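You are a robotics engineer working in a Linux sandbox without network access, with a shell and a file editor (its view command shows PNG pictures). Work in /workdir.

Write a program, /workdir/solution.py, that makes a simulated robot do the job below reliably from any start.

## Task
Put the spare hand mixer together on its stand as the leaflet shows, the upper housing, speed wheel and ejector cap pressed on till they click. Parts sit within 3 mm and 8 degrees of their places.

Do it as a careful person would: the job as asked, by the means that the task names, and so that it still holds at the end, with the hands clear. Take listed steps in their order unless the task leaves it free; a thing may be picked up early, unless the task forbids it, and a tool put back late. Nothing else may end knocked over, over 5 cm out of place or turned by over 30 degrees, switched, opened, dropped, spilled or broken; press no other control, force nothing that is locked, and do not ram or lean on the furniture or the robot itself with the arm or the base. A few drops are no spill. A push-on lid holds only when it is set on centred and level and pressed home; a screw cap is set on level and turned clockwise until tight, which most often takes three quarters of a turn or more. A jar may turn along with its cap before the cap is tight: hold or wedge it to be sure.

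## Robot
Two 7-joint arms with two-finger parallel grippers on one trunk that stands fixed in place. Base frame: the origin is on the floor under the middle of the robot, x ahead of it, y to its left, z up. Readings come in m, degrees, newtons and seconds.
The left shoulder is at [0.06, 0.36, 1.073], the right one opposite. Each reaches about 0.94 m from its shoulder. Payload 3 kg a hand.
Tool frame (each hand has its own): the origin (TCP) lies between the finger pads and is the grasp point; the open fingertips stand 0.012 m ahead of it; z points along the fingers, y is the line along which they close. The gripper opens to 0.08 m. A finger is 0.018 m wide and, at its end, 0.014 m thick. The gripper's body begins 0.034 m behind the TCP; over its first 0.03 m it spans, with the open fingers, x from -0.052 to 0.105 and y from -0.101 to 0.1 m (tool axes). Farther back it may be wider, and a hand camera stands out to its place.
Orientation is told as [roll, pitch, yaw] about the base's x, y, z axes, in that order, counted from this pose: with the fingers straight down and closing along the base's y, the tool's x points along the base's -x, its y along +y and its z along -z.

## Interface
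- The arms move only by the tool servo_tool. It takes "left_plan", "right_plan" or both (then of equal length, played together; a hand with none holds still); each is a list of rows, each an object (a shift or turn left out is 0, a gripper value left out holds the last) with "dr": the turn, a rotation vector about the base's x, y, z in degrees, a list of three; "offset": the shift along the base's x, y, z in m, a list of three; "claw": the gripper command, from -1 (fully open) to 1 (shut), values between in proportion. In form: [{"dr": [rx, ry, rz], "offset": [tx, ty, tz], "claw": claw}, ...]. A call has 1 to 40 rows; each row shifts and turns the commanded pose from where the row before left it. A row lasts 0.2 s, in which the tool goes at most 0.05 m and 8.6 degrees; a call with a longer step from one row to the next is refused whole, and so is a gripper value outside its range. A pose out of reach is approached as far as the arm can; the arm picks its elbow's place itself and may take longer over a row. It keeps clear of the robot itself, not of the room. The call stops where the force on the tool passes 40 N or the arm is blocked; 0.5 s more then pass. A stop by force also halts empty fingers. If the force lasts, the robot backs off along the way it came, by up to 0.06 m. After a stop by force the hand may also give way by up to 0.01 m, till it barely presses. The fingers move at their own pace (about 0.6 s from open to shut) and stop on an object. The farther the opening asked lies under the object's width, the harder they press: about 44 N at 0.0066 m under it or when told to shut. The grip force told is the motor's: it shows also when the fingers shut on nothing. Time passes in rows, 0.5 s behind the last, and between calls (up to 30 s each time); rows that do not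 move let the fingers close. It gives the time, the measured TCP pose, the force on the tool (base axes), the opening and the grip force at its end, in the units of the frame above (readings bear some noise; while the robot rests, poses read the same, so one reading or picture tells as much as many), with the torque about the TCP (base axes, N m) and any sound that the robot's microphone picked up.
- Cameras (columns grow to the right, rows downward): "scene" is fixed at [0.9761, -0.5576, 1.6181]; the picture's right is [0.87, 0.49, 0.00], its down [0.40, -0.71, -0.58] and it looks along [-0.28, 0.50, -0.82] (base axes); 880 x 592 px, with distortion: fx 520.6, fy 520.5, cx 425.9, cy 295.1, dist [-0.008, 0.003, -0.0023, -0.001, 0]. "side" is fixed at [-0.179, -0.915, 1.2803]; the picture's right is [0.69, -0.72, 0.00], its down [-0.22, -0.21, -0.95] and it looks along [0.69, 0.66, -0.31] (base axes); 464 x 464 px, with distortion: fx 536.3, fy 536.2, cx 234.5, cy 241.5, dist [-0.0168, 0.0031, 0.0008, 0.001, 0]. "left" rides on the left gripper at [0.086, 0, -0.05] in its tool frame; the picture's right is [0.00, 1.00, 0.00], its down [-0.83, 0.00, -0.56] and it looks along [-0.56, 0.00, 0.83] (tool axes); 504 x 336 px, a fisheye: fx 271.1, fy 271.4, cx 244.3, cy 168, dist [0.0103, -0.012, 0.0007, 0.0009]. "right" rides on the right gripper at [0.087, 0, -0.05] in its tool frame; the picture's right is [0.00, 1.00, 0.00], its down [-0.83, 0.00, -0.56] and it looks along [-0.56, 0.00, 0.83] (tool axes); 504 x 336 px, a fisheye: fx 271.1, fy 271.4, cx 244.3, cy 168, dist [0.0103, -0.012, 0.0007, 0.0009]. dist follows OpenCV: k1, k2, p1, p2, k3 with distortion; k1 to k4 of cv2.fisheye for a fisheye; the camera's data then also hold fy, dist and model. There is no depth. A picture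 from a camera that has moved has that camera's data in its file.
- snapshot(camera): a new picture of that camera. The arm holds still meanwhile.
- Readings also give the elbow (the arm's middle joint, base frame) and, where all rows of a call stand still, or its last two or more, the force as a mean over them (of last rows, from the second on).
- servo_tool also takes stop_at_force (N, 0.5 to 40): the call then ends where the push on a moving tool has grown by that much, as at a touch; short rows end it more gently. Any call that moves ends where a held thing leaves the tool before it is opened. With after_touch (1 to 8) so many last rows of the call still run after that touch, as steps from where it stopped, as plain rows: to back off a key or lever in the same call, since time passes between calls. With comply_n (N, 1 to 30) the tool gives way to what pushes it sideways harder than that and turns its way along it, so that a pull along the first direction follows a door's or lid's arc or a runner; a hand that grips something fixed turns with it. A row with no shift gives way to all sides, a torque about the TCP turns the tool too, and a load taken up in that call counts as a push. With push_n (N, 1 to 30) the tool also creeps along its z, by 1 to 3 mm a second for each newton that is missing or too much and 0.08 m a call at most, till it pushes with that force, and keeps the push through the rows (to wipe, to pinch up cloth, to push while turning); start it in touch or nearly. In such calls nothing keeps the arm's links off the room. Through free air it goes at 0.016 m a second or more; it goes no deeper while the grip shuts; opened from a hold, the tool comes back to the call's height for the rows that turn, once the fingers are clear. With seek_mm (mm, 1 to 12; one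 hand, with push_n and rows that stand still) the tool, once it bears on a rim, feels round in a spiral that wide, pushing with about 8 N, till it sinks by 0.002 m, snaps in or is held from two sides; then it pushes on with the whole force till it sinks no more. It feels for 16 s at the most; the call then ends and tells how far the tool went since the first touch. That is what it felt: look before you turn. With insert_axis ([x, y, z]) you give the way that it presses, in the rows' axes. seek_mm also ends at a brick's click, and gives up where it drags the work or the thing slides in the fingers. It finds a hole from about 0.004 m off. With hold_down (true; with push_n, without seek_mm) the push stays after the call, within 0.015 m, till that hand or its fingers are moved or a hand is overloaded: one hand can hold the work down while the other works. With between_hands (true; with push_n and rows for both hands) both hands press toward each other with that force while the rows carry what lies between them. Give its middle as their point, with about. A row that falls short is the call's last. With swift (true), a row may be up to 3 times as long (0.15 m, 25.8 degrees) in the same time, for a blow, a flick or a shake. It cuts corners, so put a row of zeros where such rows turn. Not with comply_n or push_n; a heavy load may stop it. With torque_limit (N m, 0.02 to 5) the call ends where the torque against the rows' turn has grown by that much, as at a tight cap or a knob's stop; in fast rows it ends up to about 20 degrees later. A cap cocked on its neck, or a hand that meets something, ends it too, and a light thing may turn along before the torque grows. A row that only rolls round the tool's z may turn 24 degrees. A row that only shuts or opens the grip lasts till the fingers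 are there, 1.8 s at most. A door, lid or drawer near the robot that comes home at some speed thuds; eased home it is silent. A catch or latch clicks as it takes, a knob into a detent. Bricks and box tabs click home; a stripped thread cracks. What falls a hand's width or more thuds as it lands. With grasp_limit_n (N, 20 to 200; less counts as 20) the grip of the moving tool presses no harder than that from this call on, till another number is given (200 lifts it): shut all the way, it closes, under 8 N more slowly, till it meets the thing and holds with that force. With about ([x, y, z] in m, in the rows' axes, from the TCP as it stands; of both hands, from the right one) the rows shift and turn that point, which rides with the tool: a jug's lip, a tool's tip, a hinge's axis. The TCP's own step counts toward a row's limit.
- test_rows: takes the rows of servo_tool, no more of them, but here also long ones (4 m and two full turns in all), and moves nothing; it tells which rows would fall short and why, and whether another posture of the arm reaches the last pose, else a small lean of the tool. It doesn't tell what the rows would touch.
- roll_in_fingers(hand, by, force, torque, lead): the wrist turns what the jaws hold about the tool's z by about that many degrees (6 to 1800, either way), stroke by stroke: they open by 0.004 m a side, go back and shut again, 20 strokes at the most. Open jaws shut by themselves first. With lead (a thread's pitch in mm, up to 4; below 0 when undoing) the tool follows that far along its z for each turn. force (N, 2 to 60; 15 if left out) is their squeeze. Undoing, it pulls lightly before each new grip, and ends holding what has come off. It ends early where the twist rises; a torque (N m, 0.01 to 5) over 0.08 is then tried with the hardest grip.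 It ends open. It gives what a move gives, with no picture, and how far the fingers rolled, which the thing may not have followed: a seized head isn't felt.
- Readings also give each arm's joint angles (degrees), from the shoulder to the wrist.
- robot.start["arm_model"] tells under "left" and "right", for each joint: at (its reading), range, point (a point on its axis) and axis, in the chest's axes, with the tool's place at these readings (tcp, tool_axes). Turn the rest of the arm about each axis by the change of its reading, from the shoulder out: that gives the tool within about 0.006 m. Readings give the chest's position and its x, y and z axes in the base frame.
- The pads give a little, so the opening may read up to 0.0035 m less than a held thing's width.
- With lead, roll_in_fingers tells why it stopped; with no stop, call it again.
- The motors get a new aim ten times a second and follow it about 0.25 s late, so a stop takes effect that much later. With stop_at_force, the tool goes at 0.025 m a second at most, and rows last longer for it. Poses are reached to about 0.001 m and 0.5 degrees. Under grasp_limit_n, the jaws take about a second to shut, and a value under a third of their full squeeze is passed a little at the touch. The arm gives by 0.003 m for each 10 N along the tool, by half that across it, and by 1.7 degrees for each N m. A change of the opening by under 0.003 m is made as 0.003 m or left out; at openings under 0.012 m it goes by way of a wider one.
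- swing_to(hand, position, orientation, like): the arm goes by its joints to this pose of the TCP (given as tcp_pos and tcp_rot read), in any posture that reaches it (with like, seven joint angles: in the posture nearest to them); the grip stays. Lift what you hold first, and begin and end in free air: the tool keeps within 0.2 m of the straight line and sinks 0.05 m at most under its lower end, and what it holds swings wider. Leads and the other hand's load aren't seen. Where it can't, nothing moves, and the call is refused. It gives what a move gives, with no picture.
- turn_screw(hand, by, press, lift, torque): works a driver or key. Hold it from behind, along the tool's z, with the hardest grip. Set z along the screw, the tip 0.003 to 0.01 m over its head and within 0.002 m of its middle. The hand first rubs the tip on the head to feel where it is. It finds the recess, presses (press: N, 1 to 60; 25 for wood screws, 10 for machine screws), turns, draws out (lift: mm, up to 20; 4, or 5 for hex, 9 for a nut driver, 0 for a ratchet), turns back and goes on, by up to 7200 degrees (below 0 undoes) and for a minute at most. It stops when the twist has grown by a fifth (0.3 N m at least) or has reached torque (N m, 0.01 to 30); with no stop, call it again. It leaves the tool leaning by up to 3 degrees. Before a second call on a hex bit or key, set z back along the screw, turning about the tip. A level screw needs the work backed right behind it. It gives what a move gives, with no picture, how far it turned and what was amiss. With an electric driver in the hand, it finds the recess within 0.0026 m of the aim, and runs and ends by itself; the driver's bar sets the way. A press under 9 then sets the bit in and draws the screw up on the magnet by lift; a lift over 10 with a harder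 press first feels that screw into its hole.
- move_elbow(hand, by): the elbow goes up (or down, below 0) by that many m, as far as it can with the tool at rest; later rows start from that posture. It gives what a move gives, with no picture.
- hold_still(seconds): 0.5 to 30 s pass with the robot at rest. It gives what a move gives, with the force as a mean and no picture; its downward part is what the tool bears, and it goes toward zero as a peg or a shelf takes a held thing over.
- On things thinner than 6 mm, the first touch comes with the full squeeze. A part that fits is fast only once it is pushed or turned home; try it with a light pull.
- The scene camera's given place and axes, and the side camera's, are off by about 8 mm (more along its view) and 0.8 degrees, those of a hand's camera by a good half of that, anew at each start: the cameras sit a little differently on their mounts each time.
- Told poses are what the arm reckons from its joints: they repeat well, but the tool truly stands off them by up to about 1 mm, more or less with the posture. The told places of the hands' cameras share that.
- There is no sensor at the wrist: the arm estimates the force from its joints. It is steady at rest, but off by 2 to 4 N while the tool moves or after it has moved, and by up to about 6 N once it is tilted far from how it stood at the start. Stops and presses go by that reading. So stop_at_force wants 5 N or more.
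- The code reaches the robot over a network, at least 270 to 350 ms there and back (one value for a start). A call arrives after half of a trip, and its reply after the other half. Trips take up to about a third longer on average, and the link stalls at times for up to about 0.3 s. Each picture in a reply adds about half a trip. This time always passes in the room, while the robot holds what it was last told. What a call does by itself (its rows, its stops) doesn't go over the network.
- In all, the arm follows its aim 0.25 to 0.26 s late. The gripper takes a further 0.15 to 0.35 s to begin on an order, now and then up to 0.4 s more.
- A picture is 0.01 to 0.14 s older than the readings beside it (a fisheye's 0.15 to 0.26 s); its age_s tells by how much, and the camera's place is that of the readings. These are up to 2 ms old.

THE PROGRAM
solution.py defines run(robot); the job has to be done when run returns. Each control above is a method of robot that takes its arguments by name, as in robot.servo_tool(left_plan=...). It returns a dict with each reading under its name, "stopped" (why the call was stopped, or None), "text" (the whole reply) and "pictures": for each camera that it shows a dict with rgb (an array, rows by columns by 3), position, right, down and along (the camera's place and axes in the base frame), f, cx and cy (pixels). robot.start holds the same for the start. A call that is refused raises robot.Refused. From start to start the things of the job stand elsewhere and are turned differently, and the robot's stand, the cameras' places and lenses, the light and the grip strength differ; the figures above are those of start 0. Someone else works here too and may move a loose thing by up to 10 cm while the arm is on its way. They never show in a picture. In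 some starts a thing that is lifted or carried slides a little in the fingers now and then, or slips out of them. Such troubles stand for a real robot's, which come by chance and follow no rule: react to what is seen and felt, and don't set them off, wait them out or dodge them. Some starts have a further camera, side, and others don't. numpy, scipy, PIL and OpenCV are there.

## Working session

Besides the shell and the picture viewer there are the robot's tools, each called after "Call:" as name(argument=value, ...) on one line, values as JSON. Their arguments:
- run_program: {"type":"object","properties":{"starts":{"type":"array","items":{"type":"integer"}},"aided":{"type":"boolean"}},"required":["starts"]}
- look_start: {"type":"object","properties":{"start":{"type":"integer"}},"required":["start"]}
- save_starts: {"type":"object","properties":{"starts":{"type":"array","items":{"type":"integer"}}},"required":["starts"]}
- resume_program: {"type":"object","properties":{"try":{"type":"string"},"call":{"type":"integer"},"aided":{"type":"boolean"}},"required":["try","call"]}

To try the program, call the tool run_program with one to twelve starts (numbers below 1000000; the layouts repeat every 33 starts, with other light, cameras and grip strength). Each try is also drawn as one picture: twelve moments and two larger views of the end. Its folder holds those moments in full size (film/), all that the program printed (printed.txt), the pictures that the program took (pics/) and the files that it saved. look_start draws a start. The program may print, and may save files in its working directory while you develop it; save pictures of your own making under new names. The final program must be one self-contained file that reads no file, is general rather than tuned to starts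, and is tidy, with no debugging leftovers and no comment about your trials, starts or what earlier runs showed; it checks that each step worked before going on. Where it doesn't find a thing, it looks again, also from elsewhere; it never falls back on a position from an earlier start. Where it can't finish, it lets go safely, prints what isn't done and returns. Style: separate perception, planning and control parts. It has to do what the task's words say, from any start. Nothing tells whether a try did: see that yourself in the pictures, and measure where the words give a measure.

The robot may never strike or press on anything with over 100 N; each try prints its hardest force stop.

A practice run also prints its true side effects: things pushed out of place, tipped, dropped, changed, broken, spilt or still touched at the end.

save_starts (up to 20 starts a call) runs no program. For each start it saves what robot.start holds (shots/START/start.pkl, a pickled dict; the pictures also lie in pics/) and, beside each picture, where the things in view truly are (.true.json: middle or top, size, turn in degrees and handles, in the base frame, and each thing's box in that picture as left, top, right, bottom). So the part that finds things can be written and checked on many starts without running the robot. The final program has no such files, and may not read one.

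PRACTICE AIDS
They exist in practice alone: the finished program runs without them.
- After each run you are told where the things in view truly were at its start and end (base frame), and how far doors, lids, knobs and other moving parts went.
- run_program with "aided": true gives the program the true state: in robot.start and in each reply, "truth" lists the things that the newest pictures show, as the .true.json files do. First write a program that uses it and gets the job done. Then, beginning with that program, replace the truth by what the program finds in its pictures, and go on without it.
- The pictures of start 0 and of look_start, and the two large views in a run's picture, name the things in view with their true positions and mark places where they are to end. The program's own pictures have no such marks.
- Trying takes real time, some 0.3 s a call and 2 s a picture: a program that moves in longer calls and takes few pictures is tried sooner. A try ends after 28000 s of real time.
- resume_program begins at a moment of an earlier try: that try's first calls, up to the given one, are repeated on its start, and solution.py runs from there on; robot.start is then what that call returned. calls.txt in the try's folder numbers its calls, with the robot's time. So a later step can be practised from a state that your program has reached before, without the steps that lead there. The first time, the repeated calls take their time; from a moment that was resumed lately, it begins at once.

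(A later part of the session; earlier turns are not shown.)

```bash
cd /workdir && ls && wc -l src/*.py && cat mk && cat sb.sh && ls runs | tail -12
```

```text
__pycache__
cap.py
chain.py
dev.py
ed.py
exp
kin.py
m9.pkl
mk
mount15l.pkl
mount15r.pkl
mounts.pkl
old
p1.py
p2.py
pics
q1.py
r1.py
r2.py
replay.py
runs
s1.py
sb.sh
shots
solution.py
src
start0
states
t1.py
t2.py
t3.py
t4.py
t5.py
t6.py
t7.py
t8.py
t9.py
tools_v.py
trace.txt
view
xlib.py
    97 src/a_geometry.py
   158 src/b_mesh.py
   224 src/c_shapes.py
   189 src/d_view.py
   135 src/e_fit.py
   122 src/f_find.py
   180 src/g_bench.py
   479 src/h_plan.py
   193 src/i_control.py
   341 src/j_job.py
  2118 total
#!/bin/bash
cd /workdir; (cat src/*.py exp/tail.py; echo "OPT=dict($1)") > solution.py; python -m py_compile solution.py
#!/bin/bash
# brief: setbacks etc. of runs
for d in "$@"; do echo "--- $d"; grep -h "Setback\|STOP\|NOT FOUND\|retrieve\|put down\|TEST\|thud\|Trace\|Error\|not there" runs/$d/trace.txt | cut -c1-170; awk '/==/{if(n>2)printf "%s:%d ",k,n; n=0;k=$3$4} / down \[/{n++} END{print ""}' runs/$d/trace.txt; done
022_start122
022_start123
023_start123
024_start200
024_start201
024_start202
024_start203
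024_start204
024_start205
024_start206
024_start207
024_start208
```

```bash
cd /workdir && cat src/j_job.py
```

```text
class Job:
    """Takes the steps of the leaflet in turn, and checks each."""

    ROUNDS = 9      # how often a part may be taken up for one step
    PROBES = 14

    def __init__(self, robot):
        self.link, self.bench = Link(robot), Bench()
        self.arms = {hand: Arm(self.link, hand, self.bench) for hand in ("left", "right")}
        self.left, self.right = self.arms.values()
        self.seated = {}        # the part of each step that is done

    def other(self, arm):
        return self.right if arm is self.left else self.left

    def steps_left(self):
        return [step for step in STEPS if step not in self.seated]

    def strategy(self, step):
        return Strategy(self.bench, {hand: arm.planner for hand, arm in self.arms.items()}, step)

    # ---- Looking ----

    def survey(self):
        """Finds everything on the table, and the cameras' true places on the hands."""
        bench, start = self.bench, self.link.robot.start
        first = [View(start["pictures"][hand], arm.camera, self.link.tools, arm.opening) for hand, arm in self.arms.items()]
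        for view in first:
            view.learn_table()
            value = find_mount(view)
            trace("mount", value)  # DEV
        views = {}
        for arm, places in ((self.left, [(600, 180, 220, 0, 0), (700, 220, 210, 0, 12)]),
                            (self.right, [(600, -380, 200, 0, 5), (560, -120, 220, 0, 12), (600, -230, 220, 0, 0)])):
            views[arm] = []
            for x, y, height, yaw, tilt in places:
                arm.travel(pointing(x, y, bench.level + height, yaw, tilt), opening=10)
                views[arm].append(arm.look())
            if arm is self.left:
                arm.park()
        anchors = [bench.discover(views[self.right][1:], STAND), bench.discover(views[self.left], BOARD)]
        if None in anchors:
            raise Failure("the stand or the drying board is not to be seen")
        bench.calibrate(first + views[self.left] + views[self.right], anchors)
        trace("level", bench.level, [arm.camera.pose[:3, 3] for arm in self.arms.values()])  # DEV
        bench.discover(views[self.right], LEAFLET)
        trace("leaflet", bench.dbg)  # DEV
        for kind in sorted((step.kind for step in STEPS), key=lambda kind: -kind.shape.radius):
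            near = anchors[1].centre() if kind in BOARD_WARE else anchors[0].centre() - [100, 100, 0]
            if not bench.discover(views[self.left if kind in (LOWER, *BOARD_WARE) else self.right], kind):
                trace("NOT FOUND", kind.name, bench.dbg)  # DEV
                if not bench.discover(self.look_round(near, 220, 2), kind):
                    bench.missing.append(Body(kind, shift(*near)))

    def look_round(self, target, far, count=3):
        """Pictures of a place from several sides, with the hand that is nearer to it."""
        arm, views = self.left if target[1] > 40 else self.right, []
        self.other(arm).park()
        for _ in range(count):
            tool = arm.planner.viewpoint(target, far, [view.tools[arm.hand] for view in views])
            if tool is not None:
                arm.travel(tool, 10)
                views.append(arm.look())
        return views

    def suspects(self, part, seats):
        """The spots at which a missing part may be: where it was, then what shows farther and farther off."""
        last = part.centre()
        for seat in seats:
            if np.linalg.norm((seat - part.pose)[:2, 3]) < 30:
                yield apply(seat, part.kind.shape.middle)
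        if self.bench.bears(part):
            yield last
        places = product(np.linspace(*WORK_AREA[:, 0], 5)[1::2], np.linspace(*WORK_AREA[:, 1], 9)[1::2])
        for place in [last[:2], *sorted(map(np.array, places), key=lambda place: np.linalg.norm(place - last[:2]))]:
            views = self.look_round(np.r_[place, self.bench.level], 280)
            if len(views) > 1:
                spots = self.bench.traces(views, part.kind, place, 200)
                trace("traces", place, np.array(spots[:4]))  # DEV
                yield from spots[:3]

    def search(self, part):
        """Finds a missing part, however it lies; if it sits in its place, its step is done."""
        kind, bench, tried = part.kind, self.bench, []
        steps = [step for step in self.steps_left() if step.kind is kind and bench.all(step.parent)]
        seats = [bench.goal(step) for step in steps]
        for spot in self.suspects(part, seats):
            if any(np.linalg.norm(spot - other) < 0.4 * kind.shape.radius for other in tried):
                continue
            tried.append(spot)
            views = self.look_round(spot, 150 + min(1.2 * kind.shape.radius, 120))
            near = [pose for pose in (part.pose, *seats)
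                    if np.linalg.norm(apply(pose, kind.shape.middle) - spot) < kind.shape.radius]
            body = views and bench.retrieve(views, kind, spot, near)
            trace("retrieve", spot, bench.dbg, body)  # DEV
            if body:
                bench.missing.remove(part)
                for step in steps:
                    parent = bench.all(step.parent)[0]
                    if distance(body.pose, bench.goal(step)) < 10 and (self.link.clicked or not step.clicks):
                        fit([(view, parent) for view in views], [parent.believe(SETTLED)], bench.bodies, (3, 2))
                        if step.holds(inverse(parent.placed()) @ body.pose):
                            self.note_seated(step, body)
                return
        raise Failure(f"the {kind.name} is not to be found")

    def inspect(self, step):
        """Looks at the mixer, corrects the pose of the step's parent, and tells whether all is still in place."""
        parent, target = self.bench.all(step.parent)[0], self.bench.goal(step)[:3, 3]
        for view in self.look_round(target, 170, 1):
            self.bench.refit(view, parent, SETTLED)
            trace("parent", self.bench.dbg, parent)  # DEV
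            for done, part in list(self.seated.items()):
                if done.kind is not LOWER and not done.clicks and Edges(view, part, self.bench.bodies).in_sight > 0.3:
                    self.confirm(view, done, 0.22)
        return not self.bench.missing

    def confirm(self, view, step, sure):
        """Checks a seated part in a picture; if it does not show in its place, it counts as missing."""
        part = self.seated[step]
        value = self.bench.refit(view, part, SEATED)
        trace("  confirm", step.kind.name, value, difference(part.pose, step.seat), part)  # DEV
        if value > sure and step.holds(part.pose):
            part.pose = part.resting_pose()
        else:
            del self.seated[step]
            self.bench.lose(part)

    def note_seated(self, step, part):
        parent = self.bench.all(step.parent)[0]
        part.pose, part.carrier = inverse(parent.placed()) @ part.placed(), parent
        self.seated[step] = part.stand_at(step.seat[2, 3])
        self.link.clicked = False

    # ---- Handling ----

    def fetch(self, step):
        """Goes to a loose part, looks at it closely, and takes it."""
        strategy = self.strategy(step)
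        parts = self.bench.loose(step.kind)
        in_the_way = [part for part in parts if np.linalg.norm((part.placed() - self.bench.goal(step))[:2, 3]) < 60]
        options = [(part, *strategy.taking(part)) for part in in_the_way or parts]
        part, hand, choice = min(options, key=lambda option: option[2].cost - 50 * option[0].strayed)
        arm = self.arms[hand]
        try:
            for _ in range(3):
                if choice.cost == np.inf:
                    raise Setback(f"no hand can take the {step.kind.name} where it is")
                trace("plan", hand, choice.cost, choice.grasp[1:], choice.tool[:3, 2], choice.grasp.pose[:3, 2:].T)  # DEV
                self.other(arm).park()
                arm.travel(choice.tool @ shift(z=-Planner.HOVER), choice.grasp.approach_opening)
                believed = part.pose
                if not self.bench.refind(arm.look(), part):
                    trace("not there", self.bench.dbg, part)  # DEV
                    raise Setback(f"the {step.kind.name} is not where it was")
                trace("pre", self.bench.dbg, part, difference(part.pose, believed))  # DEV
                far, angle = step.kind.offset(part.pose, believed)
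                if far < 7 and angle < 14:
                    break
                hand, choice = strategy.taking(part)
                arm = self.arms[hand]
            else:
                raise Setback(f"the {step.kind.name} does not show clearly")
            arm.take(part, choice.grasp, part.pose @ inverse(believed) @ choice.tool)
        except Setback:
            self.bench.lose(part)
            raise
        if step.kind is not BEATER or part.strayed:
            spread = TUMBLED if arm.grasp.use == TO_FREE else SNATCHED if lean(believed) > 3 else GRIPPED
            self.bench.refit_held(arm.look(), part, spread)
            trace("  taken", *self.bench.dbg, part)  # DEV
        arm.lift(45 if step.kind is BEATER else 25)
        return arm

    def put_down(self, arm, outlook=lambda ghost: 0.0):
        """Sets the held part down on a free spot of the table."""
        part, bench = arm.load, self.bench
        near = arm.pose[:3, 3] if part.kind is not BEATER else bench.all(STAND)[0].centre()
        choice = arm.planner.put_down(part, arm.grasp, near, outlook)
        if choice.cost == np.inf:
            raise Failure(f"there is no room to put the {part.kind.name} down")
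        goal = choice.tool @ part.pose
        trace("put down", choice.cost, choice.fall, goal[:3, 3], lean(goal), choice.tool[:3, 2])  # DEV
        self.other(arm).park()
        arm.travel(shift(z=30) @ choice.tool)
        bench.refit_held(arm.look(), part, SAGGED)
        trace("  in hand", *bench.dbg, part)  # DEV
        short = arm.feel(shift(z=-choice.fall - 6) @ choice.tool, expected=choice.fall + 9)
        trace("  touched", short - choice.fall - 6)  # DEV
        arm.follow([shift(z=0.5) @ arm.pose])
        arm.release()
        bench.lose(part)

    def hand_over(self, giver, step):
        """Holds the beater out for the other hand, which takes it by its stem."""
        taker, part, bench = self.other(giver), giver.load, self.bench
        giver.travel(shift(690, 40, bench.level + 170) @ turn(z=-86) @ inverse(part.pose))
        bench.refit_held(giver.look(), part, (1, 0.5, 3, 2, 2, 2))
        trace("  in hand", *bench.dbg, part)  # DEV
        seen = Body(part.kind, part.placed(self.link.tools))
        hand = hand_body(giver.pose, giver.grasp.release_opening)
        bench.bodies.append(hand)
        try:
            choice = taker.planner.take(seen, GRASPS[part.kind], taker.planner.sequel(step))
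            if choice.cost == np.inf:
                raise Setback("the other hand cannot take the beater")
            taker.travel(choice.tool @ shift(z=-110), 30)
        finally:
            bench.bodies.remove(hand)
        taker.settle(choice.tool @ shift(z=-Planner.HOVER), 15)
        believed = seen.pose
        bench.refit(taker.look(), seen, (2, 2, 2, 1, 1, 2))
        trace("  taker sees", bench.dbg, difference(seen.pose, believed), seen)  # DEV
        part.pose = inverse(giver.pose) @ seen.pose
        try:
            giver.check_load()
            taker.take(part, choice.grasp, seen.pose @ inverse(believed) @ choice.tool)
        except Setback:
            taker.back_away(70)
            raise
        giver.load = None
        giver.set_opening(giver.grasp.approach_opening)
        giver.back_away(70)
        giver.park()
        taker.check_load()
        return taker

    def seat(self, arm, step):
        """Brings the held part over its place, looks, and sets it in."""
        part, bench, parent = arm.load, self.bench, self.bench.all(step.parent)[0]
        choice = arm.planner.leave(step, arm.planner.leavings(step, [arm.grasp]))
        if choice.cost == np.inf:
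            raise Setback(f"the {part.kind.name} cannot be set in as it is held")
        spin = inverse(bench.goal(step)) @ choice.tool @ inverse(arm.grasp.pose)
        over = shift(z=step.entry + (40 if step.kind is UPPER else 15)) @ bench.goal(step) @ spin @ inverse(part.pose)
        if step.kind is BEATER:
            arm.travel(shift(z=15) @ over @ shift(z=-70))
            arm.settle(over, 20)
        else:
            arm.travel(over)
        view = arm.look()
        bench.refit_held(view, part, SWUNG if step.kind in (UPPER, BEATER) else SAGGED)
        trace("  in hand", *bench.dbg, part)  # DEV
        if step.kind not in (UPPER, BEATER):
            bench.refit(view, parent, SETTLED)
            trace("parent", bench.dbg, parent)  # DEV
        self.insert(arm, step, bench.goal(step) @ spin @ inverse(part.pose))
        arm.release()
        part.pose = bench.goal(step) @ spin
        self.note_seated(step, part)
        view = arm.look()
        if step.kind not in (UPPER, BEATER):
            bench.refit(view, parent, SETTLED)
        if step.clicks:
            bench.refit(view, part, SETTLED)
            trace("  clicked", bench.dbg, part)  # DEV
        else:
            self.confirm(view, step, 0.3)

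    def insert(self, arm, step, target):
        """Lowers the part by feel; where it stays high, it tries the likeliest spot beside. Catches are pressed home."""
        clear, deep = step.entry + 3, min(step.fall + 2, step.entry - 1.5) if step.fall else 3.5
        arm.settle(shift(z=arm.pose[2, 3] - target[2, 3]) @ target)
        if arm.feel(shift(z=clear) @ target, 3, 2) > 2:
            arm.lift(20)
            raise Setback(f"the {step.kind.name} meets something over its place")
        aside, probes, presses = np.zeros(2), [], 0
        while len(probes) < self.PROBES and presses < 3:
            arm.settle(shift(*aside, clear) @ target)
            height = arm.feel(shift(*aside, -2.5) @ target) - 2.5
            trace("down", aside, height, difference(arm.pose, target), arm.link.reading[arm.hand + "_contact_force"])  # DEV
            if height < deep and not step.clicks:
                arm.follow([shift(z=0.7) @ arm.pose])
                return
            if height < deep and not self.link.clicked:
                arm.press(28)
                presses += 1
                trace("pressed", self.link.clicked, difference(arm.pose, target))  # DEV
            if step.clicks and self.link.clicked:
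                return
            probes.append([*(arm.pose - target)[:2, 3] / 2 + aside / 2, height])
            arm.follow([shift(z=clear - height) @ arm.pose])
            aside = next_probe(probes)
        arm.lift(30)
        raise Setback(f"the {step.kind.name} does not go home")

    # ---- The whole job ----

    def advance(self, step):
        """One round for a step: from empty hands and known places, it takes the part and does with it what it can."""
        for arm in self.arms.values():
            arm.check_load()
            if arm.load:
                self.put_down(arm, self.strategy(step).outlook)
        while self.bench.missing:
            self.search(self.bench.missing[0])
        if step in self.seated or (step.kind is UPPER or step is STEPS[-2]) and not self.inspect(step):
            return
        arm = self.fetch(step)
        if arm.grasp.use == TO_PASS:
            arm = self.hand_over(arm, step)
        if arm.grasp.use == TO_SEAT:
            self.seat(arm, step)

    def assemble(self):
        self.survey()
        rounds = dict.fromkeys(STEPS, 0)
        while self.steps_left() or not self.inspect(STEPS[-1]):
            step = self.steps_left()[0]
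            trace("==", step.kind.name, self.link.reading["clock"])  # DEV
            rounds[step] += 1
            if rounds[step] > self.ROUNDS:
                raise Failure(f"the {step.kind.name} could not be put in place")
            try:
                self.advance(step)
            except Setback as setback:
                print(f"Setback: {setback}.")

    def clear_away(self):
        """Puts down what is still held, and takes both hands away."""
        for arm in sorted(self.arms.values(), key=lambda arm: arm.load is None):
            try:
                if arm.load:
                    self.put_down(arm)
                arm.park()
            except (Setback, Failure) as trouble:
                print(f"While clearing away: {trouble}.")


def run(robot):
    job = Job(robot)
    try:
        job.assemble()
    except (Setback, Failure) as trouble:
        print(f"Stopped: {trouble}.")
    finally:
        job.clear_away()
    left = [step.kind.name for step in job.steps_left()]
    print(f"Not done: {', '.join(left)}." if left else "Done: the mixer is assembled.")
```

```bash
cd /workdir && cat src/a_geometry.py src/c_shapes.py
```

```text
"""Assembles the spare hand mixer on its stand, in the order of the leaflet.

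Lengths are in mm and angles in degrees; poses are 4 x 4 matrices in the robot's base frame.
The file has five parts: geometry, part models, perception, planning and control.
"""
from functools import cached_property
from itertools import product
from typing import NamedTuple

import cv2
import numpy as np
from numpy.lib.stride_tricks import sliding_window_view
from scipy import ndimage
from scipy.spatial import KDTree
from scipy.spatial.transform import Rotation

# ======================================================================================
# Geometry
# ======================================================================================

UP = np.array([0.0, 0.0, 1.0])
FINGERS_DOWN = np.diag([-1.0, 1.0, -1.0, 1.0])


def shift(x=0.0, y=0.0, z=0.0):
    pose = np.eye(4)
    pose[:3, 3] = x, y, z
    return pose


def turn(x=0.0, y=0.0, z=0.0):
    """The pose of a rotation vector."""
    pose = np.eye(4)
    pose[:3, :3] = Rotation.from_rotvec([x, y, z], degrees=True).as_matrix()
    return pose


def pointing(x, y, z, yaw=0.0, tilt=0.0):
    """A tool pose: fingers down, tilted about their closing line so that the camera sinks, then turned."""
    return shift(x, y, z) @ turn(z=yaw) @ turn(y=-tilt) @ FINGERS_DOWN


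def inverse(pose):
    result = np.eye(4)
    result[:3, :3] = pose[:3, :3].T
    result[:3, 3] = -pose[:3, :3].T @ pose[:3, 3]
    return result


def apply(pose, points):
    return np.asarray(points, float) @ pose[:3, :3].T + pose[:3, 3]


def unit(vectors):
    vectors = np.asarray(vectors, float)
    return vectors / np.maximum(np.linalg.norm(vectors, axis=-1, keepdims=True), 1e-12)


def wrap(angle, period=360.0):
    return (angle + period / 2) % period - period / 2


def rotation_vector(matrix):
    return Rotation.from_matrix(matrix[:3, :3]).as_rotvec(degrees=True)


def heading(pose):
    return np.degrees(np.arctan2(pose[1, 0], pose[0, 0]))


def upright(pose, z):
    """The pose stood straight, at the height z."""
    return shift(*pose[:2, 3], z) @ turn(z=heading(pose))


def angle_between(a, b):
    return np.degrees(np.arccos(np.clip(unit(a) @ unit(b), -1, 1)))


def lean(pose):
    return angle_between(pose[:3, 2], UP)


def distance(a, b):
    return np.linalg.norm(a[:3, 3] - b[:3, 3])


def nudged(pose, step):
    """The pose shifted by step[:3] and turned about its origin by step[3:], in the parent's axes."""
    result = turn(*step[3:]) @ pose
    result[:3, 3] = pose[:3, 3] + step[:3]
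    return result


def difference(pose, reference):
    """The step that nudges the reference onto the pose."""
    return np.r_[pose[:3, 3] - reference[:3, 3], rotation_vector(pose[:3, :3] @ reference[:3, :3].T)]


# Each shape stands on its origin. The mixer's front, where the beaters go in, is toward -x.

def stand_shape():
    shape = Shape(2.5).box(256, 112, 1, 20, fillet=2.5, crease=0)
    shape.loft([oval(95, 44, 20), oval(97, 46, 28), oval(95, 44, 28), oval(93, 42, 20)],
               shift(-16), caps=(False, False))
    for y in (-28, 28):
        at = shift(102, y)
        shape.lathe([(9, 20), (9, 45.6), (5.4, 45.6), (3.5, 43.6), (3.5, 20)], at, caps=(False, False))
        shape.outline(circle(3.5, 43.6), at).outline(circle(9, 20), at)
    return shape


def board_shape():
    shape = Shape(2.5).box(220, 130, 0, 7.5, fillet=1, crease=0)
    for x in (-70, 10):
        shape.lathe([(7, 7.5), (7, 33.3)], shift(x, 35.5)).outline(circle(7, 7.5), shift(x, 35.5))
    for x in (-25, 35):
        shape.lathe([(7, 7.5), (7, 18)], shift(x, -40), crease=0, rim=0)
    return shape


def lower_housing_shape():
    wall = [(89.5, 38.5, 0), (92.3, 41.2, 3), (92.3, 41.2, 27.6), (88.6, 37.7, 27.9), (88.6, 37.7, 31.5),
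            (87.9, 36.5, 33.8), (86, 34.9, 33.8), (86, 34.9, 26), (89, 38, 24), (89, 38, 4)]
    shape = Shape(2.0).loft([oval(*level) for level in wall], caps=(True, False))
    for y in (-17.5, 17.5):
        shape.lathe([(7.9, 4), (7.9, 16.8), (4.3, 16.8), (4.3, 4)], shift(-50, y), caps=(False, False))
    for x, y, length, width, top in ((0, 0, 33.4, 51.4, 14.7), (74, 0, 19.2, 33.4, 15.6),
                                     (33.5, -19.5, 19.4, 21.4, 14.7), (33.5, 19.5, 19.4, 21.4, 14.7)):
        flaps = [(4, 4), (0, top), (3.4, top), (6.4, 4)]
        shape.loft([rectangle(length - less, width - less, z) for less, z in flaps], shift(x, y),
                   caps=(False, False), crease=0.5, rim=0.5)
    return shape


def upper_housing_shape():
    dome = [(0, 0, 0), (0.3, 0.4, 20), (2.6, 3.2, 34), (10.3, 9.5, 44), (22, 17, 48.5)]
    shape = Shape(2.0).loft([oval(92.2 - a, 41.2 - b, z, 4.15) for a, b, z in dome])

    def side(inset, y):
        bend = [[47 + (18.5 - inset) * np.cos(a), 74.9 + (18.5 - inset) * np.sin(a), y]
                for a in np.radians([20, 37, 55, 72, 90])]
        front, top, under = inset - 70, 93.4 - inset, 71 + inset
        return np.array([[66.5 - inset, under, y], *bend, [front + 3.6, top, y], [front, top - 3.6, y],
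                         [front, under + 1, y], [front + 1, under, y]])

    shape.loft([side(3.6, -12.9), side(0, -9.3), side(0, 9.3), side(3.6, 12.9)], turn(x=90), crease=0)
    for length, foot, head in ((26.5, -56.75, -56.75), (24, 59, 53.5)):
        shape.loft([rectangle(length, 25.8, z, 6) + [x, 0, 0] for x, z in ((foot, 45.5), (head, 75))], crease=0)
    for x, radius, top in ((-56, 3.9, 102.7), (-20, 2.85, 101.8)):
        shape.lathe([(radius, 93.4), (radius, top - 1), (radius - 1, top)], shift(x), crease=3, rim=3)
        shape.outline(circle(radius, 93.4), shift(x), weight=3)
    return shape


def motor_shape():
    shape, axis = Shape(1.5).box(26, 44, 0, 36, fillet=2.5, crease=0), shift(z=18) @ turn(y=90)
    for x in (-18.1, 18.1):
        shape.box(9.7, 32.2, 13.3, 32.7, shift(x), fillet=3.8, crease=0)
    for radius, start, end in ((2.4, -66.3, -23), (6.8, 25, 39.7), (2.2, 39.7, 58), (16.2, 58, 59.6)):
        shape.lathe([(radius, start), (radius, end)], axis)
    for angle in range(0, 180, 30):
        shape.box(32.4, 1, 48, 58, axis @ turn(z=angle), crease=0, rim=0)
    return shape


def wheel_shape():
    return Shape(1.0).lathe([(4, 0), (4, 12), (14.4, 12), (14.4, 19.6), (6.5, 19.6), (6.5, 31), (4, 31),
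                             (4, 41.8), (2.2, 43.6)], count=24)


def brush_shape():
    shape = Shape(1.0).box(12, 14, 0, 36, fillet=1, crease=0)
    for side in (-90, 90):
        shape.outline(rectangle(6.2, 8.4, 7), shift(z=17.7) @ turn(x=side))
    return shape


def switch_shape():
    return Shape(1.0).box(12, 26, 0, 33.6, crease=0.3).box(6, 7.8, 33.6, 38.8).outline(rectangle(6, 7.8, 33.6))


def yoke_shape():
    shape = Shape(1.0).box(18, 56, 0, 8.3).lathe([(3.45, 8), (3.45, 22.2), (1.7, 24)])
    for y in (-17.5, 17.5):
        shape.outline(circle(4.8, 0), shift(0, y, 8.3)).outline(circle(4.8, 0), shift(y=y) @ turn(x=180))
    return shape


def spring_shape():
    shape = Shape(0.7).lathe([(6.3, 0), (6.5, 0.8), (6.5, 15), (6.3, 15.8)], crease=0)
    for z in (1.55, 3.5, 5.1, 7.1, 8.7, 10.7, 12.3, 14.25):
        ring = circle(6.4, z, 20)
        for start, end in zip(ring, np.roll(ring, -1, axis=0)):
            shape.line(start, end, unit((start + end) * [1, 1, 0]), weight=0.3)
    return shape


def cap_shape():
    shape = Shape(0.8).lathe([(8.9, 0), (8.9, 14.3), (7.8, 15.3), (5.75, 16.5), (2.9, 17.6)], crease=0)
    return shape.outline(circle(4.6, 0), turn(x=180), weight=3)


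def speed_wheel_shape():
    shape = Shape(0.8).lathe([(10.6, 0), (10.6, 12), (9, 13.5)], crease=0)
    return shape.outline(circle(4, 0), turn(x=180), weight=3)


def beater_shape():
    shape = Shape(1.5).lathe([(3, 0), (3, 74)], count=12, crease=2, rim=2)
    loop = np.array([[21.3 * np.sin(a), 0, 106 - 34.3 * np.cos(a)] for a in np.radians(np.arange(0, 361, 30))])
    for quarter in (turn(), turn(z=90)):
        for start, end in zip(loop, loop[1:]):
            run = end - start
            at = quarter @ shift(*start) @ turn(y=np.degrees(np.arctan2(run[0], run[2])))
            shape.lathe([(1.5, 0), (1.5, np.linalg.norm(run))], at, count=6, caps=(False, False), crease=0, rim=0.5)
    return shape


def finger_shape():
    """A finger in the tool frame, with its pad's face at y = 0; only the pad's outline is looked for."""
    shape = Shape(0.7).loft([rectangle(16, 14, z) for z in (-5.4, 9.45)], shift(y=7), crease=0, rim=0)
    shape.loft([rectangle(21, 14, -34) + [0, 20, 0], rectangle(18, 7, -5.7) + [0, 11.5, 0]], crease=0, rim=0)
    for x in (-8.6, 8.6):
        face = [np.sign(x), 0, 0]
        shape.line([x, 1.2, 9.75], [x, 8.5, 9.75], face).line([x, 9.35, -4.7], [x, 9.3, 8.75], face)
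        shape.line([-x, 1, -5.7], [-x, 7.05, -5.7], face).line([0.85 * x, 8.1, -5.7], [-0.85 * x, 8.05, -5.7], face)
    return shape


def leaflet_shape():
    return Shape(5.0).loft([rectangle(420, 3, 0), rectangle(420, 3, 257) + [0, 149, 0]])


# Colours are ranges of log(red / green), log(blue / green) and log(brightness), less those of the table top.
GREEN = ((-0.90, -0.25), (-0.10, 0.20), (-2.5, 0.4))
LIGHT_BLUE = ((-0.50, -0.25), (0.30, 0.48), (-0.7, 0.3))
DARK_BLUE = ((-0.90, -0.20), (0.47, 1.00), (-2.0, 0.1))
RED = ((0.38, 1.40), (-0.20, 0.25), (-2.0, 0.3))
COPPER = ((0.29, 0.90), (-1.80, -0.20), (-1.8, 0.5))
BRASS = ((0.09, 0.34), (-1.80, -0.30), (-1.8, 0.6))
YELLOW = ((-0.10, 0.12), (-1.00, -0.20), (-1.5, 0.5))
GREY = ((-0.22, -0.01), (0.07, 0.33), (-1.6, -0.15))
BLACK = ((-0.15, 0.12), (-0.08, 0.28), (-2.8, -0.75))
WHITE = ((-0.14, -0.02), (0.05, 0.23), (-0.4, 0.9))
STEEL = ((-0.27, -0.02), (0.04, 0.31), (-1.8, 0.9))


class Kind:
    """A kind of thing and how to know it. Its first colour is the one that it is searched by."""

    def __init__(self, name, shape, colours, period=360, twin=None, flips=False, rests=(0, 90), topples=0.92):
        self.name, self.shape, self.colours = name, shape, colours
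        self.rests = rests      # the leans at which it can be put on a table
        self.flips = flips      # whether it has nearly the same outline upside down
        self.topples = topples  # how readily it comes to lie on its side, from 0 to 1
        self.period = period    # the turn about z after which it is the same; 0 if it is round
        self.spins = [turn(z=angle) for angle in range(0, 360, period or 15)]
        self.look_alikes = [np.eye(4)]
        if twin:                # a turn about its middle after which it has nearly the same outline
            self.look_alikes.append(shift(*shape.middle) @ turn(z=twin) @ shift(*-shape.middle))

    def offset(self, pose, reference):
        """How far apart two poses are, in mm and in degrees, where turns that change nothing do not count."""
        local = inverse(reference) @ pose
        twist = wrap(heading(local), self.period) if self.period else 0.0
        return np.linalg.norm(apply(local, self.shape.middle) - self.shape.middle), np.hypot(lean(local), twist)

    def laid(self, pose, level=0.0):
        """The pose raised or lowered until the thing touches the level."""
        return shift(z=level - apply(pose, self.shape.cloud)[:, 2].min()) @ pose

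    def ways_to_lie(self):
        """A pose on the height 0 for each side that the thing may come to rest on."""
        sides = np.arange(0, max(self.period, 1), np.clip(self.period / 2, 1, 90))
        return [self.laid(turn(y=rest) @ turn(z=side)) for rest in self.rests for side in (sides if rest % 180 else [0])]

    def odds(self, pose):
        """How likely the thing is to rest at this lean, against standing upright."""
        return self.topples ** (lean(pose) / 90)

    def alike(self, pose, reference):
        far, angle = self.offset(pose, reference)
        return far < 0.2 * self.shape.radius and angle < 300 / self.shape.radius


LEAFLET = Kind("leaflet", leaflet_shape(), [WHITE])
BOARD = Kind("drying board", board_shape(), [LIGHT_BLUE], twin=180)
STAND = Kind("stand", stand_shape(), [GREY, BLACK], twin=180)
LOWER = Kind("lower housing", lower_housing_shape(), [GREEN], twin=180, rests=(0,), topples=0.6)
MOTOR = Kind("motor", motor_shape(), [COPPER, GREY, WHITE, BLACK], twin=180, flips=True, topples=0.85)
WHEEL = Kind("worm wheel", wheel_shape(), [YELLOW], 0, flips=True, rests=(0, 49, 115))
BRUSH = Kind("brush holder", brush_shape(), [BRASS], 180, twin=90)
SWITCH = Kind("speed switch", switch_shape(), [BLACK, RED], 180, twin=90, flips=True)
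YOKE = Kind("ejector yoke", yoke_shape(), [DARK_BLUE], 180)
SPRING = Kind("ejector spring", spring_shape(), [STEEL], 0, topples=1)
UPPER = Kind("upper housing", upper_housing_shape(), [WHITE, GREY], twin=180, rests=(0,), topples=0.8)
CAP = Kind("ejector cap", cap_shape(), [RED], 0, flips=True)
DIAL = Kind("speed wheel", speed_wheel_shape(), [GREY, BLACK], 0, flips=True)
BEATER = Kind("beater", beater_shape(), [STEEL], 90, rests=(82,), topples=1)
FINGER = Kind("finger", finger_shape(), [BLACK])

BOARD_WARE = (BEATER, WHEEL, SPRING)
BOARD_TOP = 8.0
BOARD_SOCKETS = [(-70, 35.5, BOARD_TOP), (10, 35.5, BOARD_TOP)]

TABLE_HEIGHT = 740.0                            # a first guess, which the survey corrects
WORK_AREA = np.array([[545, -680], [1060, 480]])

# How far a pose may be off: along and about x, y and z of its frame.
RESTING = (20, 20, 0.1, 0.1, 0.1, 20)
LEANING = (20, 20, 0.1, 1, 1, 20)
SETTLED = (2, 2, 0.1, 0.05, 0.05, 2)
SEATED = (2, 2, 1, 2, 2, 3)
TUMBLED = (5, 5, 5, 15, 15, 15)

# The same for a thing in the fingers: z is up and y the line along which they close.
GRIPPED = (1.5, 0.3, 0.3, 0.3, 0.5, 0.5)
SNATCHED = (2, 0.5, 1, 2, 3, 2)
SAGGED = (0.5, 0.3, 3, 0.3, 1, 0.5)
SWUNG = (1.5, 0.5, 3, 1, 4, 1)
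```

```bash
cd /workdir && cat src/f_find.py src/g_bench.py
```

```text
def find_mount(view):
    """Finds how a hand's camera sits on its mount, from the two finger pads in its picture."""
    camera, reach, guesses = view.camera, 45, []
    for along in range(-15, 16, 3):
        camera.pose = camera.told @ shift(z=along)
        pads = [Edges(view, finger) for finger in view.fingers]
        scores = [pad.scores(reach, by_colour=False) for pad in pads]
        guesses.append((*peak(sum(ndimage.maximum_filter(s, 5) for s in scores)), camera.pose, pads, scores))
    common, _, camera.pose, pads, scores = max(guesses, key=lambda guess: guess[1])
    column, row = common + reach
    for pad, score in zip(pads, scores):
        pad.assume(common + peak(np.pad(score, 3)[row:row + 7, column:column + 7])[0])
    solve(pads, [camera])
    fit([(view, finger) for finger in view.fingers], [camera])
    return min(Edges(view, finger).support() for finger in view.fingers)


def aligned(view, body, others, reach):
    """The score and the edges of the body under the best shift of the picture by up to reach mm."""
    edges = Edges(view, body, others, most=400)
    pixels = int(np.clip(reach * view.scale(body.centre(view.tools)), 2, MARGIN - 4))
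    offset, score = peak(edges.scores(pixels, by_colour=STEEL not in body.kind.colours))
    return score * min(1, 2 * edges.in_sight), edges.assume(offset)


def likeness(views, body, others):
    """How well the views show the body where it is believed to be; nearer and freer views count more."""
    seen = [Edges(view, body, others) for view in views]
    weights = np.array([edges.weights.sum() * edges.in_sight + 1e-6 for edges in seen])
    sight = min(1, 3 * max(edges.in_sight for edges in seen))
    return sight * float(weights @ [edges.likeness() for edges in seen] / weights.sum())


def best_match(view, body, poses, others, reach, keep=3):
    """Tries the body at these poses, each within reach mm, refines the best and tells how like it is."""
    tried = []
    for body.pose in poses:
        tried.append((*aligned(view, body, others, reach), body.pose))
    results = []
    for _, edges, pose in sorted(tried, key=lambda t: -t[0])[:keep]:
        body.pose = body.prior = pose
        solve([edges], [body])
        fit([(view, body)], [body], others)
        results.append((likeness([view], body, others), body.pose, pose))
    value, body.pose, body.prior = max(results, key=lambda result: result[0])
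    return value


def colour_spots(view, kind, level, others):
    """Where patches of the kind's colour and size lie over the table, the clearest first."""
    shape, cell = kind.shape, 2.0
    ground = np.meshgrid(*(np.arange(low, high, cell) for low, high in WORK_AREA.T))
    points = np.dstack([*ground, np.full_like(ground[0], level + min(0.6 * shape.bounds[1, 2], 40))])
    pixels = view.project(points)
    free = 1 - cv2.dilate(view.covered([*others, *view.fingers]), np.ones((5, 5), np.uint8))
    mask = sample(view.coloured(kind.colours[:1]) * free, pixels) * view.shows(pixels)
    width = (12 if kind is MOTOR else min(0.4 * shape.radius, 60)) / cell
    narrow, wide = (cv2.GaussianBlur(mask, (0, 0), k * width, borderType=cv2.BORDER_CONSTANT) for k in (1, 2))
    response = narrow - 0.8 * wide
    peaks = (response == ndimage.maximum_filter(response, int(3 * width) + 1)) & (response > 0.02)
    return list(points[peaks][np.argsort(-response[peaks])])


def recognise(view, kind, spots, level, others, rest=np.eye(4)):
    """The thing of this kind that best fits one of the spots, resting on the level in this way."""
    shape, poses = kind.shape, []
    for yaw in np.arange(0, max(kind.period, 1) if lean(rest) < 1 else 360, np.clip(600 / shape.radius, 6, 20)):
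        pose = shift(z=level) @ turn(z=yaw) @ rest
        middle = apply(pose, shape.middle)
        poses += [shift(*spot[:2] - middle[:2]) @ pose for spot in spots]
    if kind is LEAFLET:
        poses = [pose for pose in poses if pose[0, 1] > 0.7]    # its page faces the robot
    body = Body(kind, np.eye(4), spread=LEANING if kind is BEATER else RESTING)
    return body if poses and best_match(view, body, poses, others, 6 + 0.3 * shape.radius, 5) > 0.2 else None


class ColourVolume:
    """A grid in a box of space that tells where all the views show one of some colours."""

    def __init__(self, views, colours, others, level, low, high, cell):
        self.low, self.cell = np.maximum(low, [*WORK_AREA[0], level - 2 * cell]), cell
        grid = np.stack(np.meshgrid(*map(np.arange, self.low, high, [cell] * 3), indexing="ij"), axis=-1)
        votes = voters = 0
        for view in views:
            mask = view.coloured(colours)
            rivals = [body for body in others if np.sum(view.covered([body]) * (mask - 0.25)) > 0]
            free = 1 - cv2.dilate(view.covered(rivals + view.fingers), np.ones((5, 5), np.uint8))
            free = (free * view.over_table(level)).astype(np.float32)
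            pixels = view.project(grid.reshape(-1, grid.shape[2], 3))
            seen = sample(free, pixels) * view.shows(pixels)
            votes, voters = votes + seen * sample(mask, pixels), voters + seen
        self.values = (votes / np.maximum(voters, 1.7)).reshape(grid.shape[:3]) ** 2
        self.values[grid[..., 2] < level - cell] = 0

    def blurred(self, width):
        return ndimage.gaussian_filter(self.values, width / self.cell, mode="constant")

    def spots(self, width):
        """The middles of the patches of about this width, the clearest first."""
        response = self.blurred(width) - self.blurred(2.5 * width)
        peaks = response == ndimage.maximum_filter(response, int(5 * width / self.cell) | 1)
        peaks &= response > max(0.004, 0.15 * response.max())
        return list(self.low + self.cell * np.argwhere(peaks)[np.argsort(-response[peaks])])

    def poses(self, shape, spot, chains=64):
        """Poses near the spot in which the shape lies best within the colour, the best first."""
        random, middle = np.random.default_rng(0), shape.cloud.mean(axis=0)
        points = random.permutation(shape.cloud)[:200] - middle
        turns, places = np.tile(np.eye(3), (chains, 1, 1)), np.tile(spot, (chains, 1))
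        for width in np.geomspace(3, 0.03, 20):
            values = self.blurred(max(0.6 * self.cell, 0.15 * shape.radius * min(width, 0.6)))
            steps = random.normal(size=(chains, 80, 6)) * width * (np.arange(80) > 0)[:, None]
            twists = Rotation.from_rotvec(steps[..., 3:].reshape(-1, 3)).as_matrix().reshape(chains, 80, 3, 3)
            turns, places = twists @ turns[:, None], places[:, None] + steps[..., :3] * shape.radius * 0.4 / (1 + width)
            cells = (points @ turns.transpose(0, 1, 3, 2) + places[:, :, None] - self.low) / self.cell
            scores = ndimage.map_coordinates(values, cells.reshape(-1, 3).T, order=1).reshape(chains, 80, -1).mean(axis=2)
            turns, places, scores = (v[np.arange(chains), scores.argmax(axis=1)] for v in (turns, places, scores))
        poses = np.tile(np.eye(4), (chains, 1, 1))
        poses[:, :3, :3], poses[:, :3, 3] = turns, places - turns @ middle
        return [poses[i] for i in np.argsort(-scores) if scores[i] > 0.75 * scores.max()]


class Bench:
    """What is known about the things on the table."""

    SURE = 0.4      # the likeness from which a thing counts as seen

    def __init__(self):
        self.level = TABLE_HEIGHT
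        self.bodies = []
        self.missing = []       # parts that have to be searched for, each where it was last believed to be

    def all(self, kind):
        return [body for body in self.bodies if body.kind is kind]

    def loose(self, kind):
        return [body for body in self.all(kind) if body.carrier is None]

    def goal(self, step):
        return self.all(step.parent)[0].placed() @ step.seat

    def lose(self, body, tools=None):
        """Notes that a part's place is no longer known."""
        if body in self.bodies:
            self.bodies.remove(body)
            self.missing.append(Body(body.kind, body.placed(tools)))

    def discover(self, views, kind):
        """Looks in the views for one more thing of this kind, where such things stand at first."""
        board = self.all(BOARD)[0] if kind in BOARD_WARE else None
        level = self.level + (BOARD_TOP if board else 0)
        guesses = []
        for view in views:
            if kind is BEATER:
                spots = [spot for spot in apply(board.pose, BOARD_SOCKETS)
                         if all(np.linalg.norm(spot - other.pose[:3, 3]) > 30 for other in self.all(BEATER))]
            else:
                spots = colour_spots(view, kind, level, [body for body in self.bodies if body is not board])
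            if board:
                spots = [spot for spot in spots if board.kind.shape.spans(apply(inverse(board.pose), spot))]
            guesses.append(recognise(view, kind, spots[:3], level, self.bodies))
        return self.adopt(views, [guess for guess in guesses if guess])

    def adopt(self, views, guesses):
        """Takes in the guess, or a look-alike of it, that all views agree with best."""
        results, tried = [], []
        for guess in guesses:
            for twin in guess.kind.look_alikes:
                body = Body(guess.kind, guess.pose @ twin, spread=guess.spread)
                if all(np.abs(difference(body.pose, pose)).max() > 4 for pose in tried):
                    tried.append(body.pose)
                    fit([(view, body) for view in views], [body], self.bodies, (6, 4, 3, 2))
                    results.append((likeness(views, body, self.bodies) * (1 if self.bears(body) else 0.6), body))
        value, body = max(results, key=lambda result: result[0] * result[1].kind.odds(result[1].pose), default=(0.0, None))
        self.dbg = [(round(r[0], 2), round(lean(r[1].pose))) for r in sorted(results, key=lambda r: -r[0])[:5]]  # DEV
        if value < self.SURE:
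            return None
        self.bodies.append(body)
        return body

    def bears(self, body):
        """Tells whether the body rests on the table or on something else, rather than floats or sinks in."""
        points = apply(body.pose, body.kind.shape.cloud)
        height = points[:, 2].min() - self.level
        return abs(height) < 3 or height > 0 and KDTree(self.cloud()).query(points)[0].min() < 6.5

    def traces(self, views, kind, centre, reach):
        """The places within reach of the centre where a thing of this kind may be, the likeliest first."""
        low, high = (np.r_[centre[:2] + sign * reach, self.level + z] for sign, z in ((-1, 0), (1, 170)))
        volume = ColourVolume(views, kind.colours[:1], self.bodies, self.level, low, high, 3.0)
        spots = volume.spots(12 if kind is BEATER else max(4, 0.28 * kind.shape.radius))
        return [spot for spot in spots if spot[2] - self.ground(spot, kind.shape.radius) < kind.shape.radius + 20]

    def ground(self, point, reach):
        """The height of the highest thing within reach of the plumb line under a point."""
        cloud = self.cloud()
        under = (np.linalg.norm(cloud[:, :2] - point[:2], axis=1) < reach) & (cloud[:, 2] < point[2])
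        return cloud[under, 2].max(initial=self.level)

    def cloud(self):
        """Points on all things that are not held."""
        return np.concatenate([apply(body.placed(), body.kind.shape.cloud) for body in self.bodies if not body.held])

    def retrieve(self, views, kind, spot, guesses):
        """Takes in a thing of this kind that lies near the spot in whatever way; guesses are poses to try as well."""
        shape, reach = kind.shape, 1.6 * kind.shape.radius + 8
        volume = ColourVolume(views, kind.colours, self.bodies, self.level, spot - reach, spot + reach, reach / 60 + 0.5)
        poses = volume.poses(shape, spot)
        spots = [spot, *(apply(pose, shape.middle) for pose in poses[:1])]
        level = self.ground(spot + 5 * UP, 6)
        lying = [recognise(view, kind, spots, level, self.bodies, rest) for view in views[:2] for rest in kind.ways_to_lie()]
        flip = shift(*shape.middle) @ turn(x=180) @ shift(*-shape.middle)
        guesses = list(guesses)
        for pose in [*poses[:3], *(body.pose for body in lying if body), *poses[3:]]:
            if len(guesses) < 24 and not any(kind.alike(pose, other) for other in guesses):
                guesses += [pose, pose @ flip] if kind.flips else [pose]
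        body = self.adopt(views, [Body(kind, pose, spread=TUMBLED) for pose in guesses])
        if body:
            body.strayed = True
            if kind.period == 0:
                body.pose = body.pose @ turn(z=np.degrees(np.arctan2(body.pose[2, 1], body.pose[2, 0])))
            self.lay_flat(views, body, level)
        return body

    def lay_flat(self, views, body, level):
        """Puts a thing that nearly rests on the level in one of its ways exactly so, if the views agree."""
        kind, found, centre = body.kind, body.pose, body.centre()
        ups = [(rest @ spin)[2, :3] for rest in kind.ways_to_lie() for spin in kind.spins]
        up = found[:3, :3] @ max(ups, key=lambda up: up @ found[2, :3])
        angle = angle_between(up, UP)
        flat = kind.laid(shift(*centre) @ turn(*unit(np.cross(up, UP)) * angle) @ shift(*-centre) @ found, level)
        if angle < min(18, 300 / kind.shape.radius) and abs(apply(flat, kind.shape.middle)[2] - centre[2]) < 3:
            before, body.pose = likeness(views, body, self.bodies), flat
            fit([(view, body) for view in views], [body.believe(RESTING)], self.bodies, (3, 2, 2))
            if likeness(views, body, self.bodies) < before - 0.08:
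                body.pose = found
            elif lean(body.pose) < 1:
                body.stand_at(level)

    def calibrate(self, views, anchors):
        """Fits the cameras' mounts, and the table's height, to large things that are seen from several places."""
        unknowns = [*{view.camera: None for view in views}, *anchors]
        for anchor in anchors:
            anchor.believe((20, 20, 10, 0.05, 0.05, 20))
        pads = [(view, finger) for view in views for finger in view.fingers]
        sightings = [(view, anchor) for view in views for anchor in anchors if Edges(view, anchor).in_sight > 0.4]
        solve([Edges(*pad).match(2) for pad in pads]
              + [aligned(view, anchor, self.bodies, 15)[1] for view, anchor in sightings], unknowns, 3)
        fit(pads + sightings, unknowns, self.bodies, (4, 3, 2, 2, 2))
        level = np.mean([anchor.pose[2, 3] for anchor in anchors])
        if abs(level - self.level) > 2.5:
            self.level = level
        for anchor in anchors:
            anchor.stand_at(self.level).believe((20, 20, 0.05, 0.02, 0.02, 20))
        fit(pads + sightings, unknowns, self.bodies, (2, 2))

    def refind(self, view, body):
        """Finds a resting thing anew near its believed place; it is left as it was if it is not there."""
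        believed, kind = body.pose, body.kind
        yaws = np.array([-2, -1, 0, 1, 2]) * np.clip(400 / kind.shape.radius, 4, 15)
        if kind.period == 0 or body.strayed:
            yaws = [0]
        body.believe(LEANING if kind in (BEATER, WHEEL) or lean(believed) > 3 else RESTING)
        results = []
        for twin in kind.look_alikes[:1 if body.strayed else 2]:
            poses = [nudged(believed, [0, 0, 0, 0, 0, yaw]) @ twin for yaw in yaws]
            results.append((best_match(view, body, poses, self.bodies, 6 if body.strayed else 12, 2), body.pose))
        value, body.pose = max(results, key=lambda result: result[0])
        self.dbg = [round(r[0], 2) for r in results]  # DEV
        if value < (0.3 if body.strayed else self.SURE):
            body.pose = believed
            return False
        if kind.period == 0 and lean(believed) <= 3:
            body.pose = body.pose @ turn(z=heading(inverse(body.pose) @ believed))
        return True

    def refit(self, view, body, spread):
        """Corrects the pose of a thing that is near its believed place, and tells how like it is."""
        believed = body.pose
        if Edges(view, body, self.bodies).in_sight < 0.15:
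            return 0.0
        body.believe(spread)
        value = best_match(view, body, [body.resting_pose()], self.bodies, 5)
        self.dbg = [round(value, 2)]  # DEV
        if value < 0.3:
            body.pose = believed
        return value

    def refit_held(self, view, part, spread):
        """Corrects the pose of a part in the fingers, where it can shift and turn about the point between them."""
        tool, others = view.tools[part.carrier], [body for body in self.bodies if body is not part]
        level = Body(None, upright(tool @ turn(z=90), tool[2, 3]) @ turn(z=90))
        pinch = Body(None, np.eye(4), level, spread)
        seen = Body(part.kind, inverse(level.pose) @ tool @ part.pose, pinch)
        solve([aligned(view, seen, others, 5)[1]], [pinch])
        fit([(view, seen)], [pinch], others)
        value = likeness([view], seen, others)
        self.dbg = [round(value, 2), difference(pinch.pose, np.eye(4))]  # DEV
        if value >= 0.3:
            part.pose = inverse(tool) @ seen.placed()
```

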